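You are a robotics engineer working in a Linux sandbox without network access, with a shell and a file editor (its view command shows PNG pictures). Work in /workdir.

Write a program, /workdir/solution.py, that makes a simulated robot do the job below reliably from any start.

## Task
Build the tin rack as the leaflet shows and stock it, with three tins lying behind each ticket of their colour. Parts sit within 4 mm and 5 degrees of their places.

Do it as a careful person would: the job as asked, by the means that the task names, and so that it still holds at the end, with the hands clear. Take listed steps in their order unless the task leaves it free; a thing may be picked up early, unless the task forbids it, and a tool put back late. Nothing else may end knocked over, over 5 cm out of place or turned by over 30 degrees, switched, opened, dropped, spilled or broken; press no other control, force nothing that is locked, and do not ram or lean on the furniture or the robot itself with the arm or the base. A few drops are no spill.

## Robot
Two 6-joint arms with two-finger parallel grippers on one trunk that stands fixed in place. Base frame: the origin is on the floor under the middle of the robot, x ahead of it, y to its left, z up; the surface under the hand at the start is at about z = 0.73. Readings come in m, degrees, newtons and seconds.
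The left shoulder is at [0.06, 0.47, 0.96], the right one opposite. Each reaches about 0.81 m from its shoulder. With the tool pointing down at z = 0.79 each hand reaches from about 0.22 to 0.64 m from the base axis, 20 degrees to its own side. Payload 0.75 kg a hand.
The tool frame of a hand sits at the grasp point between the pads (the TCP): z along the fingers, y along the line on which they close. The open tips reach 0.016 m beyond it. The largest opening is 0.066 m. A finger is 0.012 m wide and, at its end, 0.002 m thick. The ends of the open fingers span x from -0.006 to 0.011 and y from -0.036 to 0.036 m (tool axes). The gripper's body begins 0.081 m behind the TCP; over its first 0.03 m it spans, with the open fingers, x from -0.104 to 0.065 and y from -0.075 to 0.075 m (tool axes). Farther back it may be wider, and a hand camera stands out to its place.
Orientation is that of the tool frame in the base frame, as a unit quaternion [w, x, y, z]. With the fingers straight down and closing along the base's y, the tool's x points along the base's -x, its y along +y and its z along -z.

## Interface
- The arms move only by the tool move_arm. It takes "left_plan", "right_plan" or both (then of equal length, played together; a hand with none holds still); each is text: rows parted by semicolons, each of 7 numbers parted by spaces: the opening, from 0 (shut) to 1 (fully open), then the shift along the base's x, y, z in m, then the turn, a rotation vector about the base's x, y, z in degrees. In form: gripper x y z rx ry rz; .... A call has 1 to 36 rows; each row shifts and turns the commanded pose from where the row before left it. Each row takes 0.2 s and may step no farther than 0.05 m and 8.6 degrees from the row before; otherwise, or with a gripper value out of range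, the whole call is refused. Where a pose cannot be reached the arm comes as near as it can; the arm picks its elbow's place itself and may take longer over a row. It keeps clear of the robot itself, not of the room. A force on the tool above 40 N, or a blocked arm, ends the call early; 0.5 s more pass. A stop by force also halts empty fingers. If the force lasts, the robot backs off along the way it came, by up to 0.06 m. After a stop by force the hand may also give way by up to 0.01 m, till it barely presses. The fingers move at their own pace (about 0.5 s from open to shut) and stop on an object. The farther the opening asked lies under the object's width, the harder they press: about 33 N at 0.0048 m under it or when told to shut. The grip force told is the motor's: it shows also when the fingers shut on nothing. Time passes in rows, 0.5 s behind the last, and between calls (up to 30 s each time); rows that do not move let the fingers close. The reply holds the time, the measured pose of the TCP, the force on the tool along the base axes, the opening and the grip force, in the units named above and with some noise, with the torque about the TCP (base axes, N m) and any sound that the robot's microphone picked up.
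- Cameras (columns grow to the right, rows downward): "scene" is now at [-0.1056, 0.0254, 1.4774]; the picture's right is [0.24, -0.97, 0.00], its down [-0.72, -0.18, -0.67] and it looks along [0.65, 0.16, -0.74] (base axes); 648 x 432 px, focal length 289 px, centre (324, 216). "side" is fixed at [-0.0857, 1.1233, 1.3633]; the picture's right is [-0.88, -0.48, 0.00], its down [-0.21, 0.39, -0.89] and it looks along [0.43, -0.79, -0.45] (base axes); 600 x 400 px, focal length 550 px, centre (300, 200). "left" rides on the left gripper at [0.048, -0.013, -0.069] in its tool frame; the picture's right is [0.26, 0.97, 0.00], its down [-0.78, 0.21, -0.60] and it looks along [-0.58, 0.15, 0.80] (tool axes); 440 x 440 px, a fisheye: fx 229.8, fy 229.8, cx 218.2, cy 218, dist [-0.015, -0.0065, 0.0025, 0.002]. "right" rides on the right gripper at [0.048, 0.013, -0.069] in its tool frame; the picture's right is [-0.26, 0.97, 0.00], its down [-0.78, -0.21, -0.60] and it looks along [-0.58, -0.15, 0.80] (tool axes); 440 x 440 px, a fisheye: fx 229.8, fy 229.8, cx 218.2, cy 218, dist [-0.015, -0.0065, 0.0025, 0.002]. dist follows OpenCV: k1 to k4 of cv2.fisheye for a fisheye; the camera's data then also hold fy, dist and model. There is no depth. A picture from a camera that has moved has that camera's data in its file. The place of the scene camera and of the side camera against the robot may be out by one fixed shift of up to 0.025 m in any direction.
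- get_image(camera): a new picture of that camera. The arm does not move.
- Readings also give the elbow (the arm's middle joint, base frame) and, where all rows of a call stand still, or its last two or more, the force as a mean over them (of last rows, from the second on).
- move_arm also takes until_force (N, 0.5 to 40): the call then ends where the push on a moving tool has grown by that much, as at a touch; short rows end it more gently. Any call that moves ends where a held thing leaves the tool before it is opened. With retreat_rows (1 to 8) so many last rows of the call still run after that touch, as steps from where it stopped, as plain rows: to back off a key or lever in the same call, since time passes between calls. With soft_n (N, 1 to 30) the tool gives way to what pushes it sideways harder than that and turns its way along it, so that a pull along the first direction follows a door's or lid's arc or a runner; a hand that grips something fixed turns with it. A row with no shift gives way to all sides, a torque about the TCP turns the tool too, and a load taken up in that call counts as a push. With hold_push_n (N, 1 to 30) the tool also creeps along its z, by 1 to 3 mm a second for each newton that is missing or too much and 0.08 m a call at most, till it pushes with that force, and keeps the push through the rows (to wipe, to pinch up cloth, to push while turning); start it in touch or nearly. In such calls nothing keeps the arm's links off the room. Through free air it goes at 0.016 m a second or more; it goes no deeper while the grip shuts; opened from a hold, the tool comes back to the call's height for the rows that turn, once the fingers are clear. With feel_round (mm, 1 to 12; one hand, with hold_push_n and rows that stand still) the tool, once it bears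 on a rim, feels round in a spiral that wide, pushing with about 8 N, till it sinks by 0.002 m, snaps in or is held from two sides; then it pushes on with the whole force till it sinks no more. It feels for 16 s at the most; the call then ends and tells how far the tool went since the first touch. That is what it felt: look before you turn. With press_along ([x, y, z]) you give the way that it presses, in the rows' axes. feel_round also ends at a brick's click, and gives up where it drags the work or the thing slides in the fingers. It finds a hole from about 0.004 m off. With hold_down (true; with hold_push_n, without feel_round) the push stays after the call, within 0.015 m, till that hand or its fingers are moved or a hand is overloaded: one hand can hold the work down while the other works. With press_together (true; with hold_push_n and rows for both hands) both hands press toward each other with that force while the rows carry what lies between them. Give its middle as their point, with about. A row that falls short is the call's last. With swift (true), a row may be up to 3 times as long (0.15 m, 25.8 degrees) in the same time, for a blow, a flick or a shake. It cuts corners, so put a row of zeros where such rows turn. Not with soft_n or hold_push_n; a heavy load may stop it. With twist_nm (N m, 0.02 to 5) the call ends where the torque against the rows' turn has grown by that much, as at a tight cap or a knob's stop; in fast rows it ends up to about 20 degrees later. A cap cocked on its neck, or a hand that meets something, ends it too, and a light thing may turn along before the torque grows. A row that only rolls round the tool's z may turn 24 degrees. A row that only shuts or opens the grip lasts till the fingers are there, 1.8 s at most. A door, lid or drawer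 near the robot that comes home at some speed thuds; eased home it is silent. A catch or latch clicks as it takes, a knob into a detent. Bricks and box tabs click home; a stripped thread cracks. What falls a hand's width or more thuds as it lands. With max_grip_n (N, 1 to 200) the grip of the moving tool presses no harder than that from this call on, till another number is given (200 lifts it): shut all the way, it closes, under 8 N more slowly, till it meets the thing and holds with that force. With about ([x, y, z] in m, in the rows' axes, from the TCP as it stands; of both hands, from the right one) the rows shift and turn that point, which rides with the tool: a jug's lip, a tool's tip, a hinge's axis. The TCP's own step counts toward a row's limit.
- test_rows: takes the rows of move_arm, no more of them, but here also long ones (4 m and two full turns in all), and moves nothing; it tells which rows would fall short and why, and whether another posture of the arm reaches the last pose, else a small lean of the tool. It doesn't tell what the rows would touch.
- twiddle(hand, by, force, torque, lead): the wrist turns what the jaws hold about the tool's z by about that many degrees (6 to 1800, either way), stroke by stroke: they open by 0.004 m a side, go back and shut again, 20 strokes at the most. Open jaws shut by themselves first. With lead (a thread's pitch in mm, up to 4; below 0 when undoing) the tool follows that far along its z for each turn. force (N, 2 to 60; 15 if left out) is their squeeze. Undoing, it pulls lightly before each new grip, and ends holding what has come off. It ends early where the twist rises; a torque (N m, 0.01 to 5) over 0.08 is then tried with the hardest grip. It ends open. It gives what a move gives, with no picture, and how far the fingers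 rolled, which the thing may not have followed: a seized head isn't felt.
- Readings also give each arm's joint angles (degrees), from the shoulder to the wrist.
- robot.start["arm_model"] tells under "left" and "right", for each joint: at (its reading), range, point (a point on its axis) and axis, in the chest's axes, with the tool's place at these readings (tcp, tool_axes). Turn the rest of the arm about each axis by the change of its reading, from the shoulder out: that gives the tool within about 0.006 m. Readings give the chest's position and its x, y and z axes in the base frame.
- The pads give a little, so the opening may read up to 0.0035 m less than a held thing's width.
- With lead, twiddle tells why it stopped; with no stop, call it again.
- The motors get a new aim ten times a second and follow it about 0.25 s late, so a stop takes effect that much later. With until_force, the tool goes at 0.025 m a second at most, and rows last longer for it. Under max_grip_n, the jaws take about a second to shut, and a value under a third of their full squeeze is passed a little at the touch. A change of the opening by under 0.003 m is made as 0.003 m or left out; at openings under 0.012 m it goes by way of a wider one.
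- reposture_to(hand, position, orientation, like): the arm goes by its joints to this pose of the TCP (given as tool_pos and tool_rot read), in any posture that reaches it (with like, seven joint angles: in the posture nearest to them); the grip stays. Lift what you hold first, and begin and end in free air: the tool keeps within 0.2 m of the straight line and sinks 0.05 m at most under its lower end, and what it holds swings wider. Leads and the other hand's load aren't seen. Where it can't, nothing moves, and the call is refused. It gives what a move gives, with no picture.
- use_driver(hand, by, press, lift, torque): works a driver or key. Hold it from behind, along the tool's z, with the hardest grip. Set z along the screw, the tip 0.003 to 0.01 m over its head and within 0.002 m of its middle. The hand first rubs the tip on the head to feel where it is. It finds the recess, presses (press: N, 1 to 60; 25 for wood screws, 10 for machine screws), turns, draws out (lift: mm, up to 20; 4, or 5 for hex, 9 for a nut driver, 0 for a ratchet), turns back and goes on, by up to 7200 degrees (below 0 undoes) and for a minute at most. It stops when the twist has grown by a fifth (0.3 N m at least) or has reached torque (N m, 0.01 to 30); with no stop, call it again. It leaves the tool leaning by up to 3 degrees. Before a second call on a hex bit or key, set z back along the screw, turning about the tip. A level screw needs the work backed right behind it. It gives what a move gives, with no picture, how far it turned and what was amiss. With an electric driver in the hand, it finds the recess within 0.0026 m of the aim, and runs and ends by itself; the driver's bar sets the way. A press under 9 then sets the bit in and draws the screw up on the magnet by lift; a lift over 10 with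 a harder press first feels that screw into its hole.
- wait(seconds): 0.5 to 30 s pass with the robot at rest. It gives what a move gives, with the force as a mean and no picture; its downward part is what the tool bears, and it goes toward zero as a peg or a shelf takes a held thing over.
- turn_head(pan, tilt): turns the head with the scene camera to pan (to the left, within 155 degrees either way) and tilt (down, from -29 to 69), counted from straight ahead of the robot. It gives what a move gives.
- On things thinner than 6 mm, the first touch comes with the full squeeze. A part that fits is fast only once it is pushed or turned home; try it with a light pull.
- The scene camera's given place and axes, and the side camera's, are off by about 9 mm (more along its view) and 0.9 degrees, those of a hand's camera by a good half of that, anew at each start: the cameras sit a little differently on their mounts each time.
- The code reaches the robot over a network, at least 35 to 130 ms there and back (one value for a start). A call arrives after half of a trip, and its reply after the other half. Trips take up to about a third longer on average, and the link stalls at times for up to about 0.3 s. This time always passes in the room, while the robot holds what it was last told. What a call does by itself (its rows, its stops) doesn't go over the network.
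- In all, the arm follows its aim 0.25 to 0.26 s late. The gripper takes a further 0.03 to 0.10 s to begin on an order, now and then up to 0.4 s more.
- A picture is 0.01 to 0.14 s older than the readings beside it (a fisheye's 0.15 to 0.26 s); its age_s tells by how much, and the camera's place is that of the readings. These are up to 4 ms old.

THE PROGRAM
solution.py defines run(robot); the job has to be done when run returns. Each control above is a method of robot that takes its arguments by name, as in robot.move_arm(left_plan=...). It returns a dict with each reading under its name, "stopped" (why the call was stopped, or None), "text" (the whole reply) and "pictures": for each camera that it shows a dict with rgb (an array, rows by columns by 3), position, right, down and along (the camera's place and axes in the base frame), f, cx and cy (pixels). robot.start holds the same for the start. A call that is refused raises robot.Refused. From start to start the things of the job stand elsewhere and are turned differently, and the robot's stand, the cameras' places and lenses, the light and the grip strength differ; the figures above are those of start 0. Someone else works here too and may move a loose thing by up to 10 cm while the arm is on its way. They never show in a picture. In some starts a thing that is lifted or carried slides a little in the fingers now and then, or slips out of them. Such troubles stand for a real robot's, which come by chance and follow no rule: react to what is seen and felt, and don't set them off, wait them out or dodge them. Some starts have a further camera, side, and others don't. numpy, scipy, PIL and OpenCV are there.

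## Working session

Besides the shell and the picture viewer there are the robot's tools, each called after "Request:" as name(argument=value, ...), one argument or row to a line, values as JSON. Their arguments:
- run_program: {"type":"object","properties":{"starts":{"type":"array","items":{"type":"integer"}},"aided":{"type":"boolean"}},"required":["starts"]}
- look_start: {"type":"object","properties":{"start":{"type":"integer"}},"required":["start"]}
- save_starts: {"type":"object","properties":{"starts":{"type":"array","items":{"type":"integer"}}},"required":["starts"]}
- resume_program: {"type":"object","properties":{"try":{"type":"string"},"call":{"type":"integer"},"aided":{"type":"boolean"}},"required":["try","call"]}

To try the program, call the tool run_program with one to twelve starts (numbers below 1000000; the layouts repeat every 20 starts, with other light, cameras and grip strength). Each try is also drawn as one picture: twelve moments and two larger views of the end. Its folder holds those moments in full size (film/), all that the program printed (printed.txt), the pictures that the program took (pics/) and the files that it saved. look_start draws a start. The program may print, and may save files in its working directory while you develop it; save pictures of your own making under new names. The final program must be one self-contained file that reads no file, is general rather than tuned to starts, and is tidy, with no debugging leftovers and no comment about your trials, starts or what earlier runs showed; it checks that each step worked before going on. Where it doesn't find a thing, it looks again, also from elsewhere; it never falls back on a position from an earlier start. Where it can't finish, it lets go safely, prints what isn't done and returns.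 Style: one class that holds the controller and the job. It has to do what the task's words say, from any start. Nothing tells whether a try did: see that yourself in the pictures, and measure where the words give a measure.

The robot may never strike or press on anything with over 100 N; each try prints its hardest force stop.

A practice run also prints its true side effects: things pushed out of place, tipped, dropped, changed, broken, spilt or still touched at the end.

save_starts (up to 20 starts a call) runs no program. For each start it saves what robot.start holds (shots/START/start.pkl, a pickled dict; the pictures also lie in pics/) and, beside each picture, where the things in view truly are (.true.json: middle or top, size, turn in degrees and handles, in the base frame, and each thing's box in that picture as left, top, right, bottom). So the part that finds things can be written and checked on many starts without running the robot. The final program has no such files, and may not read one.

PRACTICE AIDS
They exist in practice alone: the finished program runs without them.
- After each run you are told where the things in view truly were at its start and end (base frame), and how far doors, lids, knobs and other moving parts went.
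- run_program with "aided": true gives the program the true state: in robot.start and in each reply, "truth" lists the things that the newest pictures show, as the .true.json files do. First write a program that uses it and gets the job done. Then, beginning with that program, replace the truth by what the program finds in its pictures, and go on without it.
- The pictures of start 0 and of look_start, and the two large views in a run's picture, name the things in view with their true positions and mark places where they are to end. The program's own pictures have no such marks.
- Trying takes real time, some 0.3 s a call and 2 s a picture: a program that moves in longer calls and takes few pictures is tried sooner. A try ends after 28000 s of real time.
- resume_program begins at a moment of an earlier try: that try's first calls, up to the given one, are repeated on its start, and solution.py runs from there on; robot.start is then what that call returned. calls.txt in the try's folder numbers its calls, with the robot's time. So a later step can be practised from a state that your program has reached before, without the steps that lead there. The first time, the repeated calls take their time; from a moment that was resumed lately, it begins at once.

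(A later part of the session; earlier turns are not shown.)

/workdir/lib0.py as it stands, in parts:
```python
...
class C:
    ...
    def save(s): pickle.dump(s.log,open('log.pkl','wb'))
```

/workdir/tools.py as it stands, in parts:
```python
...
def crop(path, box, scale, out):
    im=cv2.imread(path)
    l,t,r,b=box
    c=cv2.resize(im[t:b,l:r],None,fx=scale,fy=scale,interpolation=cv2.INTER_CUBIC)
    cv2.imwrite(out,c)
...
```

Request:
run_program(
  starts=[716,717,718,719,720,721,722,723],
)

```text
start 716: the program ran to its end; ended at 1359 s after 587 calls; force stops 0; side effects: none; picture: runs/024_start716/film.png
truly, at the start (base frame, m): tin rack base middle [0.537, 0.101, 0.738], turned -90.0 degrees; ramp middle [0.36, 0.417, 0.763], turned 180.0 degrees; tomato ticket middle [0.438, 0.277, 0.752], turned 0.0 degrees; small tomato puree tin middle [0.444, -0.215, 0.761], turned -90.0 degrees; small tomato puree tin middle [0.36, -0.125, 0.761], turned -90.0 degrees; small tomato puree tin middle [0.528, -0.305, 0.761], turned -90.0 degrees; ramp middle [0.438, 0.417, 0.763], turned 180.0 degrees; peas ticket middle [0.516, 0.277, 0.752], turned 0.0 degrees; small garden pea tin middle [0.36, -0.305, 0.761], turned -90.0 degrees; small garden pea tin middle [0.528, -0.125, 0.761], turned -90.0 degrees; small garden pea tin middle [0.444, -0.125, 0.761], turned -90.0 degrees; ramp middle [0.516, 0.417, 0.763], turned 180.0 degrees; milk ticket middle [0.36, 0.277, 0.752], turned 0.0 degrees; small milk tin middle [0.528, -0.215, 0.761], turned -90.0 degrees; small milk tin middle [0.444, -0.305, 0.761], turned -90.0 degrees; small milk tin middle [0.36, -0.215, 0.761], turned -90.0 degrees
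truly, at the end (base frame, m): tin rack base middle [0.505, 0.102, 0.738], turned -86.0 degrees; ramp middle [0.501, 0.183, 0.763], turned -86.0 degrees; tomato ticket middle [0.4, 0.176, 0.796], turned -86.0 degrees; small tomato puree tin middle [0.485, 0.182, 0.793], turned -86.0 degrees; small tomato puree tin middle [0.432, 0.178, 0.784], turned -86.0 degrees; small tomato puree tin middle [0.538, 0.188, 0.803], turned -86.0 degrees; ramp middle [0.513, 0.022, 0.763], turned -86.0 degrees; peas ticket middle [0.406, 0.096, 0.796], turned -86.0 degrees; small garden pea tin middle [0.439, 0.097, 0.784], turned -86.0 degrees; small garden pea tin middle [0.545, 0.107, 0.803], turned -86.0 degrees; small garden pea tin middle [0.492, 0.102, 0.793], turned -86.0 degrees; ramp middle [0.507, 0.103, 0.763], turned -86.0 degrees; milk ticket middle [0.412, 0.015, 0.796], turned -86.0 degrees; small milk tin middle [0.551, 0.022, 0.803], turned -86.0 degrees; small milk tin middle [0.498, 0.019, 0.793], turned -86.0 degrees; small milk tin middle [0.445, 0.016, 0.784], turned -86.0 degrees

start 717: the program ran to its end; ended at 1159 s after 501 calls; force stops 0; side effects: none; picture: runs/024_start717/film.png
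truly, at the start (base frame, m): tin rack base middle [0.488, 0.032, 0.738], turned -90.0 degrees; ramp middle [0.31, 0.367, 0.763], turned 180.0 degrees; tomato ticket middle [0.388, 0.227, 0.752], turned 0.0 degrees; small tomato puree tin middle [0.385, -0.288, 0.761], turned -91.0 degrees; small tomato puree tin middle [0.302, -0.196, 0.761], turned -91.0 degrees; small tomato puree tin middle [0.467, -0.38, 0.761], turned -91.0 degrees; ramp middle [0.388, 0.367, 0.763], turned 180.0 degrees; peas ticket middle [0.466, 0.227, 0.752], turned 0.0 degrees; small garden pea tin middle [0.299, -0.376, 0.761], turned -91.0 degrees; small garden pea tin middle [0.47, -0.2, 0.761], turned -91.0 degrees; small garden pea tin middle [0.386, -0.198, 0.761], turned -91.0 degrees; ramp middle [0.466, 0.367, 0.763], turned 180.0 degrees; milk ticket middle [0.31, 0.227, 0.752], turned 0.0 degrees; small milk tin middle [0.469, -0.29, 0.761], turned -91.0 degrees; small milk tin middle [0.383, -0.378, 0.761], turned -91.0 degrees; small milk tin middle [0.301, -0.286, 0.761], turned -91.0 degrees
truly, at the end (base frame, m): tin rack base middle [0.488, 0.033, 0.738], turned -90.0 degrees; ramp middle [0.49, -0.048, 0.763], turned -90.0 degrees; tomato ticket middle [0.388, 0.114, 0.796], turned -90.0 degrees; small tomato puree tin middle [0.475, 0.113, 0.793], turned -90.0 degrees; small tomato puree tin middle [0.422, 0.114, 0.784], turned -90.0 degrees; small tomato puree tin middle [0.528, 0.113, 0.803], turned -90.0 degrees; ramp middle [0.49, 0.114, 0.763], turned -90.0 degrees; peas ticket middle [0.389, 0.033, 0.796], turned -90.0 degrees; small garden pea tin middle [0.528, 0.033, 0.803], turned -90.0 degrees; small garden pea tin middle [0.474, 0.032, 0.793],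 turned -90.0 degrees; small garden pea tin middle [0.421, 0.032, 0.784], turned -90.0 degrees; ramp middle [0.49, 0.033, 0.763], turned -90.0 degrees; milk ticket middle [0.389, -0.048, 0.796], turned -90.0 degrees; small milk tin middle [0.475, -0.048, 0.793], turned -90.0 degrees; small milk tin middle [0.421, -0.047, 0.784], turned -90.0 degrees; small milk tin middle [0.528, -0.05, 0.803], turned -90.0 degrees

start 718: the program ran to its end; ended at 942 s after 458 calls; force stops 0; side effects: none; picture: runs/024_start718/film.png
truly, at the start (base frame, m): tin rack base middle [0.435, 0.039, 0.738], turned -91.0 degrees; ramp middle [0.31, 0.367, 0.763], turned 180.0 degrees; tomato ticket middle [0.388, 0.227, 0.752], turned 0.0 degrees; small tomato puree tin middle [0.393, -0.28, 0.761], turned -90.0 degrees; small tomato puree tin middle [0.309, -0.189, 0.761], turned -90.0 degrees; small tomato puree tin middle [0.476, -0.37, 0.761], turned -90.0 degrees; ramp middle [0.388, 0.367, 0.763], turned 180.0 degrees; peas ticket middle [0.466, 0.227, 0.752], turned 0.0 degrees; small garden pea tin middle [0.308, -0.369, 0.761], turned -90.0 degrees; small garden pea tin middle [0.477, -0.191, 0.761], turned -90.0 degrees; small garden pea tin middle [0.393, -0.19, 0.761], turned -90.0 degrees; ramp middle [0.466, 0.367, 0.763], turned 180.0 degrees; milk ticket middle [0.31, 0.227, 0.752], turned 0.0 degrees; small milk tin middle [0.477, -0.28, 0.761], turned -90.0 degrees; small milk tin middle [0.392, -0.37, 0.761], turned -90.0 degrees; small milk tin middle [0.309, -0.279, 0.761], turned -90.0 degrees
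truly, at the end (base frame, m): tin rack base middle [0.435, 0.039, 0.738], turned -91.0 degrees; ramp middle [0.435, -0.042, 0.763], turned -91.0 degrees; tomato ticket middle [0.337, 0.122, 0.796], turned -91.0 degrees; small tomato puree tin middle [0.476, 0.118, 0.803], turned -91.0 degrees; small tomato puree tin middle [0.423, 0.121, 0.793], turned -91.0 degrees; small tomato puree tin middle [0.37, 0.12, 0.784], turned -91.0 degrees; ramp middle [0.439, 0.12, 0.763], turned -91.0 degrees; peas ticket middle [0.335, 0.042, 0.796], turned -91.0 degrees; small garden pea tin middle [0.474, 0.037, 0.803], turned -92.0 degrees; small garden pea tin middle [0.421, 0.041, 0.793], turned -92.0 degrees; small garden pea tin middle [0.368, 0.04, 0.784], turned -92.0 degrees; ramp middle [0.437, 0.039, 0.763], turned -92.0 degrees; milk ticket middle [0.334, -0.04, 0.796], turned -91.0 degrees; small milk tin middle [0.473, -0.043, 0.803], turned -91.0 degrees; small milk tin middle [0.42, -0.042, 0.793], turned -91.0 degrees; small milk tin middle [0.367, -0.04, 0.784], turned -91.0 degrees

start 719: the program ran to its end; ended at 901 s after 442 calls; force stops 0; side effects: none; picture: runs/024_start719/film.png
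truly, at the start (base frame, m): tin rack base middle [0.447, 0.04, 0.738], turned -92.0 degrees; ramp middle [0.31, 0.367, 0.763], turned 180.0 degrees; tomato ticket middle [0.388, 0.227, 0.752], turned 0.0 degrees; small tomato puree tin middle [0.379, -0.265, 0.761], turned -92.0 degrees; small tomato puree tin middle [0.299, -0.172, 0.761], turned -92.0 degrees; small tomato puree tin middle [0.459, -0.359, 0.761], turned -92.0 degrees; ramp middle [0.388, 0.367, 0.763], turned 180.0 degrees; peas ticket middle [0.466, 0.227, 0.752], turned 0.0 degrees; small garden pea tin middle [0.291, -0.352, 0.761], turned -92.0 degrees; small garden pea tin middle [0.467, -0.179, 0.761], turned -92.0 degrees; small garden pea tin middle [0.383, -0.176, 0.761], turned -92.0 degrees; ramp middle [0.466, 0.367, 0.763], turned 180.0 degrees; milk ticket middle [0.31, 0.227, 0.752], turned 0.0 degrees; small milk tin middle [0.463, -0.269, 0.761], turned -92.0 degrees; small milk tin middle [0.375, -0.355, 0.761], turned -92.0 degrees; small milk tin middle [0.295, -0.262, 0.761], turned -92.0 degrees
truly, at the end (base frame, m): tin rack base middle [0.446, 0.041, 0.738], turned -92.0 degrees; ramp middle [0.446, -0.04, 0.763], turned -92.0 degrees; tomato ticket middle [0.35, 0.125, 0.796], turned -92.0 degrees; small tomato puree tin middle [0.489, 0.122, 0.803], turned -92.0 degrees; small tomato puree tin middle [0.435, 0.124, 0.793], turned -92.0 degrees; small tomato puree tin middle [0.382, 0.124, 0.784], turned -92.0 degrees; ramp middle [0.451, 0.122, 0.763], turned -92.0 degrees; peas ticket middle [0.347, 0.044, 0.796], turned -91.0 degrees; small garden pea tin middle [0.486, 0.037, 0.803], turned -92.0 degrees; small garden pea tin middle [0.433, 0.04, 0.793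], turned -92.0 degrees; small garden pea tin middle [0.38, 0.043, 0.784], turned -92.0 degrees; ramp middle [0.449, 0.04, 0.763], turned -92.0 degrees; milk ticket middle [0.344, -0.038, 0.796], turned -92.0 degrees; small milk tin middle [0.483, -0.041, 0.803], turned -92.0 degrees; small milk tin middle [0.43, -0.039, 0.793], turned -92.0 degrees; small milk tin middle [0.377, -0.037, 0.784], turned -92.0 degrees

start 720: the program ran to its end; ended at 1042 s after 502 calls; force stops 0; side effects: none; picture: runs/024_start720/film.png
truly, at the start (base frame, m): tin rack base middle [0.511, 0.097, 0.738], turned -92.0 degrees; ramp middle [0.36, 0.417, 0.763], turned 180.0 degrees; tomato ticket middle [0.438, 0.277, 0.752], turned 0.0 degrees; small tomato puree tin middle [0.437, -0.211, 0.761], turned -92.0 degrees; small tomato puree tin middle [0.356, -0.118, 0.761], turned -92.0 degrees; small tomato puree tin middle [0.518, -0.304, 0.761], turned -92.0 degrees; ramp middle [0.438, 0.417, 0.763], turned 180.0 degrees; peas ticket middle [0.516, 0.277, 0.752], turned 0.0 degrees; small garden pea tin middle [0.35, -0.298, 0.761], turned -92.0 degrees; small garden pea tin middle [0.524, -0.124, 0.761], turned -92.0 degrees; small garden pea tin middle [0.44, -0.121, 0.761], turned -92.0 degrees; ramp middle [0.516, 0.417, 0.763], turned 180.0 degrees; milk ticket middle [0.36, 0.277, 0.752], turned 0.0 degrees; small milk tin middle [0.521, -0.214, 0.761], turned -92.0 degrees; small milk tin middle [0.434, -0.301, 0.761], turned -92.0 degrees; small milk tin middle [0.353, -0.208, 0.761], turned -92.0 degrees
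truly, at the end (base frame, m): tin rack base middle [0.511, 0.097, 0.738], turned -92.0 degrees; ramp middle [0.516, 0.178, 0.763], turned -92.0 degrees; tomato ticket middle [0.415, 0.183, 0.796], turned -92.0 degrees; small tomato puree tin middle [0.501, 0.178, 0.793], turned -92.0 degrees; small tomato puree tin middle [0.448, 0.181, 0.784], turned -92.0 degrees; small tomato puree tin middle [0.554, 0.178, 0.803], turned -92.0 degrees; ramp middle [0.51, 0.017, 0.763], turned -92.0 degrees; peas ticket middle [0.412, 0.102, 0.796], turned -92.0 degrees; small garden pea tin middle [0.445, 0.1, 0.784], turned -92.0 degrees; small garden pea tin middle [0.551, 0.097, 0.803], turned -92.0 degrees; small garden pea tin middle [0.498, 0.097, 0.793], turned -92.0 degrees; ramp middle [0.514, 0.097, 0.763], turned -92.0 degrees; milk ticket middle [0.408, 0.021, 0.796], turned -92.0 degrees; small milk tin middle [0.494, 0.015, 0.793], turned -92.0 degrees; small milk tin middle [0.441, 0.019, 0.784], turned -92.0 degrees; small milk tin middle [0.547, 0.014, 0.803], turned -92.0 degrees

start 721: the program ran to its end; ended at 933 s after 455 calls; force stops 0; side effects: none; picture: runs/024_start721/film.png
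truly, at the start (base frame, m): tin rack base middle [0.437, 0.041, 0.738], turned -86.0 degrees; ramp middle [0.31, 0.367, 0.763], turned 180.0 degrees; tomato ticket middle [0.388, 0.227, 0.752], turned 0.0 degrees; small tomato puree tin middle [0.386, -0.292, 0.761], turned -92.0 degrees; small tomato puree tin middle [0.306, -0.199, 0.761], turned -92.0 degrees; small tomato puree tin middle [0.467, -0.385, 0.761], turned -92.0 degrees; ramp middle [0.388, 0.367, 0.763], turned 180.0 degrees; peas ticket middle [0.466, 0.227, 0.752], turned 0.0 degrees; small garden pea tin middle [0.299, -0.379, 0.761], turned -92.0 degrees; small garden pea tin middle [0.474, -0.205, 0.761], turned -92.0 degrees; small garden pea tin middle [0.39, -0.202, 0.761], turned -92.0 degrees; ramp middle [0.466, 0.367, 0.763], turned 180.0 degrees; milk ticket middle [0.31, 0.227, 0.752], turned 0.0 degrees; small milk tin middle [0.47, -0.295, 0.761], turned -92.0 degrees; small milk tin middle [0.383, -0.382, 0.761], turned -92.0 degrees; small milk tin middle [0.302, -0.289, 0.761], turned -92.0 degrees
truly, at the end (base frame, m): tin rack base middle [0.436, 0.043, 0.738], turned -86.0 degrees; ramp middle [0.433, 0.124, 0.763], turned -86.0 degrees; tomato ticket middle [0.332, 0.117, 0.796], turned -86.0 degrees; small tomato puree tin middle [0.47, 0.127, 0.803], turned -86.0 degrees; small tomato puree tin middle [0.417, 0.124, 0.793], turned -86.0 degrees; small tomato puree tin middle [0.365, 0.117, 0.784], turned -86.0 degrees; ramp middle [0.443, -0.039, 0.763], turned -86.0 degrees; peas ticket middle [0.337, 0.036, 0.796], turned -87.0 degrees; small garden pea tin middle [0.476, 0.044, 0.803], turned -87.0 degrees; small garden pea tin middle [0.423, 0.04, 0.793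], turned -87.0 degrees; small garden pea tin middle [0.37, 0.04, 0.784], turned -87.0 degrees; ramp middle [0.439, 0.043, 0.763], turned -87.0 degrees; milk ticket middle [0.342, -0.045, 0.796], turned -86.0 degrees; small milk tin middle [0.48, -0.036, 0.803], turned -86.0 degrees; small milk tin middle [0.427, -0.038, 0.793], turned -86.0 degrees; small milk tin middle [0.375, -0.042, 0.784], turned -86.0 degrees

start 722: the program ran to its end; ended at 1064 s after 519 calls; force stops 0; side effects: none; picture: runs/024_start722/film.png
truly, at the start (base frame, m): tin rack base middle [0.544, 0.149, 0.738], turned -90.0 degrees; ramp middle [0.36, 0.467, 0.763], turned 180.0 degrees; tomato ticket middle [0.438, 0.327, 0.752], turned 0.0 degrees; small tomato puree tin middle [0.438, -0.16, 0.761], turned -92.0 degrees; small tomato puree tin middle [0.358, -0.067, 0.761], turned -92.0 degrees; small tomato puree tin middle [0.519, -0.254, 0.761], turned -92.0 degrees; ramp middle [0.438, 0.467, 0.763], turned 180.0 degrees; peas ticket middle [0.516, 0.327, 0.752], turned 0.0 degrees; small garden pea tin middle [0.351, -0.247, 0.761], turned -92.0 degrees; small garden pea tin middle [0.526, -0.074, 0.761], turned -92.0 degrees; small garden pea tin middle [0.442, -0.071, 0.761], turned -92.0 degrees; ramp middle [0.516, 0.467, 0.763], turned 180.0 degrees; milk ticket middle [0.36, 0.327, 0.752], turned 0.0 degrees; small milk tin middle [0.522, -0.164, 0.761], turned -92.0 degrees; small milk tin middle [0.435, -0.25, 0.761], turned -92.0 degrees; small milk tin middle [0.354, -0.157, 0.761], turned -92.0 degrees
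truly, at the end (base frame, m): tin rack base middle [0.51, 0.149, 0.738], turned -86.0 degrees; ramp middle [0.506, 0.231, 0.763], turned -86.0 degrees; tomato ticket middle [0.405, 0.224, 0.796], turned -86.0 degrees; small tomato puree tin middle [0.491, 0.229, 0.793], turned -86.0 degrees; small tomato puree tin middle [0.438, 0.227, 0.784], turned -86.0 degrees; small tomato puree tin middle [0.544, 0.233, 0.803], turned -86.0 degrees; ramp middle [0.511, 0.15, 0.763], turned -86.0 degrees; peas ticket middle [0.41, 0.143, 0.796], turned -86.0 degrees; small garden pea tin middle [0.496, 0.147, 0.793], turned -86.0 degrees; small garden pea tin middle [0.549, 0.152, 0.803], turned -86.0 degrees; small garden pea tin middle [0.443, 0.145, 0.784], turned -86.0 degrees; ramp middle [0.517, 0.069, 0.763], turned -86.0 degrees; milk ticket middle [0.416, 0.062, 0.796], turned -86.0 degrees; small milk tin middle [0.554, 0.073, 0.803], turned -86.0 degrees; small milk tin middle [0.449, 0.061, 0.784], turned -86.0 degrees; small milk tin middle [0.501, 0.067, 0.793], turned -86.0 degrees

start 723: the program ran to its end; ended at 1090 s after 495 calls; force stops 0; side effects: none; picture: runs/024_start723/film.png
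truly, at the start (base frame, m): tin rack base middle [0.482, 0.048, 0.738], turned -92.0 degrees; ramp middle [0.31, 0.367, 0.763], turned 180.0 degrees; tomato ticket middle [0.388, 0.227, 0.752], turned 0.0 degrees; small tomato puree tin middle [0.385, -0.261, 0.761], turned -90.0 degrees; small tomato puree tin middle [0.302, -0.171, 0.761], turned -90.0 degrees; small tomato puree tin middle [0.468, -0.352, 0.761], turned -90.0 degrees; ramp middle [0.388, 0.367, 0.763], turned 180.0 degrees; peas ticket middle [0.466, 0.227, 0.752], turned 0.0 degrees; small garden pea tin middle [0.3, -0.351, 0.761], turned -90.0 degrees; small garden pea tin middle [0.47, -0.172, 0.761], turned -90.0 degrees; small garden pea tin middle [0.386, -0.171, 0.761], turned -90.0 degrees; ramp middle [0.466, 0.367, 0.763], turned 180.0 degrees; milk ticket middle [0.31, 0.227, 0.752], turned 0.0 degrees; small milk tin middle [0.469, -0.262, 0.761], turned -90.0 degrees; small milk tin middle [0.384, -0.351, 0.761], turned -90.0 degrees; small milk tin middle [0.301, -0.261, 0.761], turned -90.0 degrees
truly, at the end (base frame, m): tin rack base middle [0.483, 0.048, 0.738], turned -92.0 degrees; ramp middle [0.483, -0.034, 0.763], turned -92.0 degrees; tomato ticket middle [0.386, 0.131, 0.796], turned -92.0 degrees; small tomato puree tin middle [0.472, 0.128, 0.793], turned -92.0 degrees; small tomato puree tin middle [0.419, 0.128, 0.784], turned -92.0 degrees; small tomato puree tin middle [0.525, 0.125, 0.803], turned -92.0 degrees; ramp middle [0.488, 0.128, 0.763], turned -92.0 degrees; peas ticket middle [0.384, 0.051, 0.796], turned -92.0 degrees; small garden pea tin middle [0.469, 0.045, 0.793], turned -92.0 degrees; small garden pea tin middle [0.522, 0.045, 0.803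], turned -92.0 degrees; small garden pea tin middle [0.416, 0.048, 0.784], turned -92.0 degrees; ramp middle [0.485, 0.047, 0.763], turned -92.0 degrees; milk ticket middle [0.381, -0.03, 0.796], turned -92.0 degrees; small milk tin middle [0.467, -0.035, 0.793], turned -92.0 degrees; small milk tin middle [0.414, -0.033, 0.784], turned -92.0 degrees; small milk tin middle [0.52, -0.037, 0.803], turned -92.0 degrees
```

```bash
cd /workdir && cmp solution.py runs/024_start716/solution.py && cat runs/024_start7*/printed.txt | wc -c && python - <<'E'
from PIL import Image, ImageDraw
import glob,re
W=Image.new('RGB',(4*380,4*380));cases=[]
num=lambda f:int(f.split('/')[-1].split('_')[0])
for i,s in enumerate(range(716,724)):
    fs=sorted(glob.glob('runs/024_start%d/pics/*.png'%s), key=num)
    for j,f in enumerate((fs[-4],fs[-2])):
        im=Image.open(f).convert('RGB').crop((55,10,385,340)).resize((380,380),Image.LANCZOS)
        ImageDraw.Draw(im).text((4,4),'%d %s'%(s,f.split('/')[-1]),fill='yellow')
        k=2*i+j;W.paste(im,(k%4*380,k//4*380))
    rows=[l.split() for l in open('runs/024_start%d/calls.txt'%s) if l.strip()]
    t=[float(r[1]) for r in rows];k=''.join({'m':'m','g':'i','r':'r'}.get(r[3][0],'?') for r in rows)
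    runs=[(m.start()+1,m.end(),m.group().count('i'),round(t[m.end()-1]-t[max(m.start()-1,0)])) for m in re.finditer(r'(?:[mr]{1,2}i(?!i)){3,}',k)]
    print(s,len(k),[r for r in runs if r[2]>=4 or r[3]>33],'slow',[(i+1,round(t[i]-t[i-1])) for i in range(1,len(t)) if t[i]-t[i-1]>13.5])
    cases+=[(s,r[0]) for r in runs if r[3]>33 and r[0]>1 and r[1]<len(k)-3]
W.save('v/end0.png')
S=230;W=Image.new('RGB',(6*S,max(len(cases),1)*S))
for r,(s,a) in enumerate(cases):
    rows=[l.split() for l in open('runs/024_start%d/calls.txt'%s) if l.strip()]
    ims=[int(x[0]) for x in rows if x[3]=='get_image']
    fs=sorted(glob.glob('runs/024_start%d/pics/*.png'%s), key=num);fs=fs[len(fs)-len(ims):]
    k=[i for i,c in enumerate(ims) if c>=a][0]
    for j,i in enumerate(range(k-2,k+4)):
        im=Image.open(fs[i]).convert('RGB').resize((S,S),Image.LANCZOS)
        ImageDraw.Draw(im).text((4,4),'%d call %d %s'%(s,ims[i],fs[i].split('_')[-1][:-4]),fill='yellow');W.paste(im,(j*S,r*S))
W.save('v/s.png');print(cases)
E
```

```text
0
716 587 [(1, 25, 12, 54), (30, 41, 5, 28), (305, 329, 12, 147), (475, 481, 3, 44), (578, 586, 4, 20)] slow [(308, 14), (310, 15), (314, 14), (316, 16), (320, 14), (322, 16), (326, 14), (328, 20), (480, 23)]
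717 501 [(1, 25, 12, 62), (148, 154, 3, 75), (418, 424, 3, 44), (491, 500, 4, 28)] slow [(151, 33), (153, 37), (421, 14), (423, 20)]
718 458 [(1, 25, 12, 64), (337, 343, 3, 42), (448, 457, 4, 26)] slow [(342, 21)]
719 442 [(1, 25, 12, 65), (432, 441, 4, 27)] slow []
720 502 [(1, 25, 12, 58), (493, 501, 4, 21)] slow []
721 455 [(1, 25, 12, 64), (446, 454, 4, 22)] slow []
722 519 [(1, 25, 12, 55), (30, 41, 5, 28), (510, 518, 4, 21)] slow []
723 495 [(1, 25, 12, 61), (172, 178, 3, 77), (207, 218, 6, 52), (412, 419, 3, 40), (485, 494, 4, 26)] slow [(175, 34), (177, 37), (417, 21)]
[(716, 305), (716, 475), (717, 148), (717, 418), (718, 337), (723, 172), (723, 207), (723, 412)]
```

View /workdir/v/end0.png

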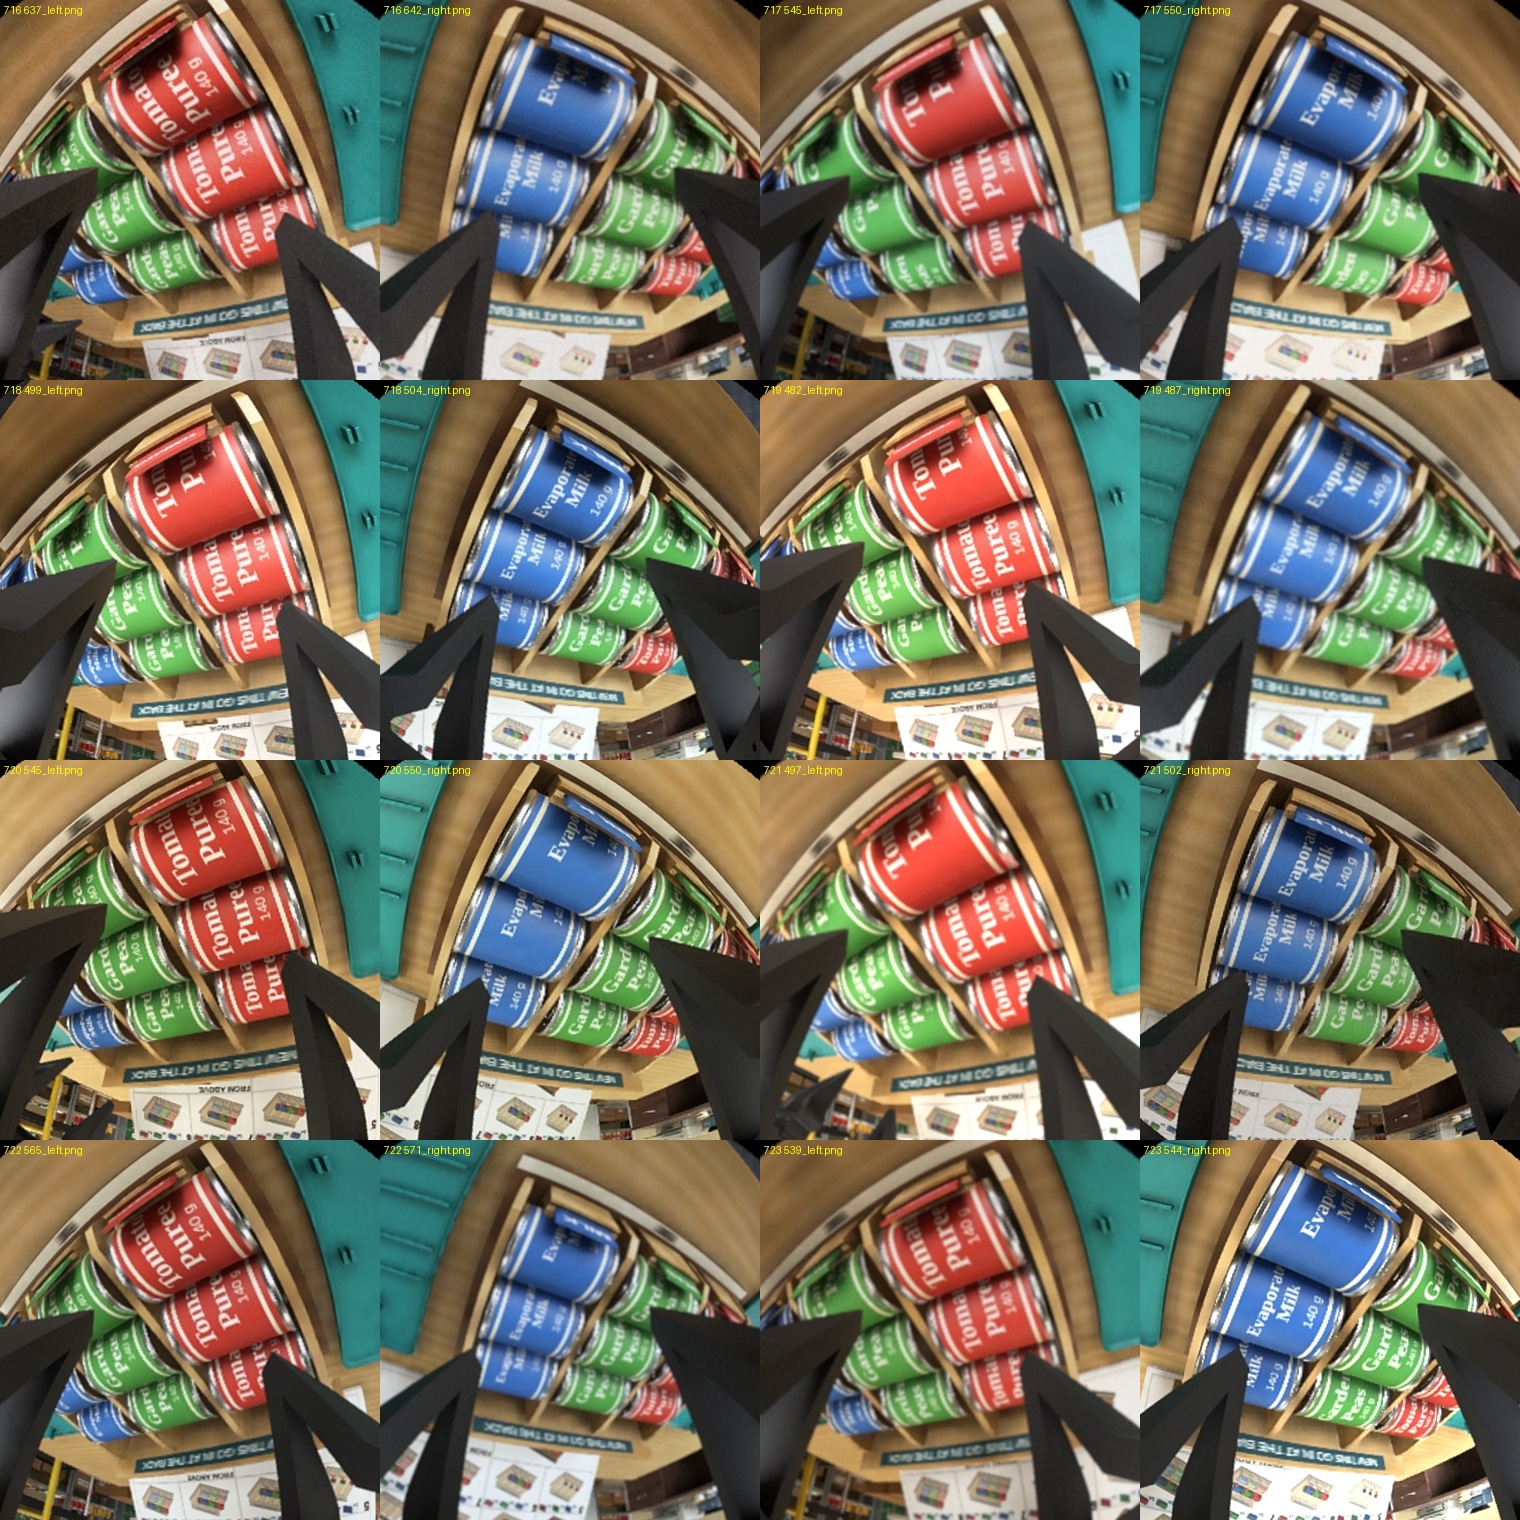

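View /workdir/v/s.png

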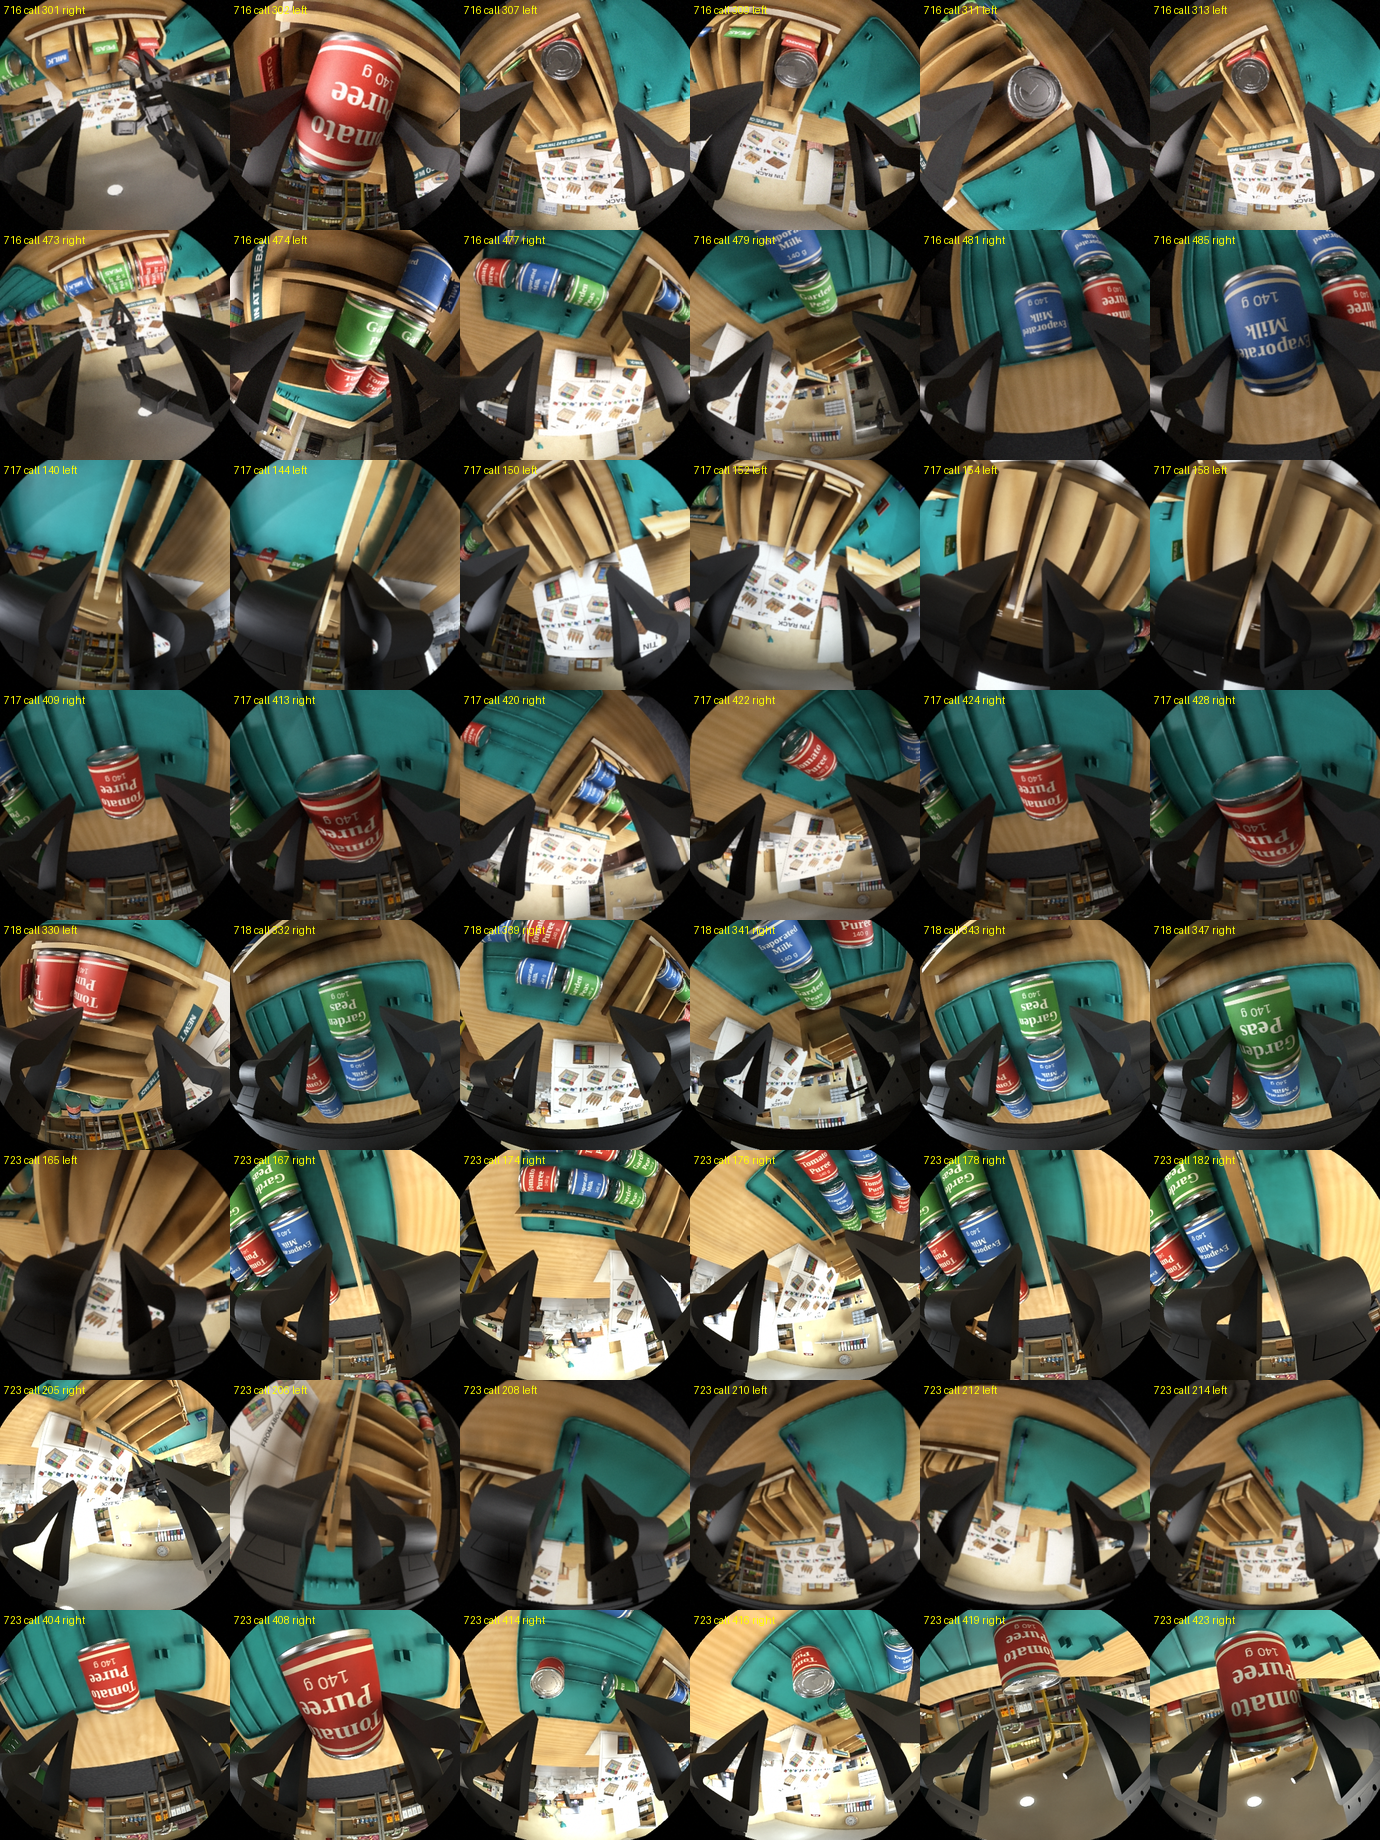

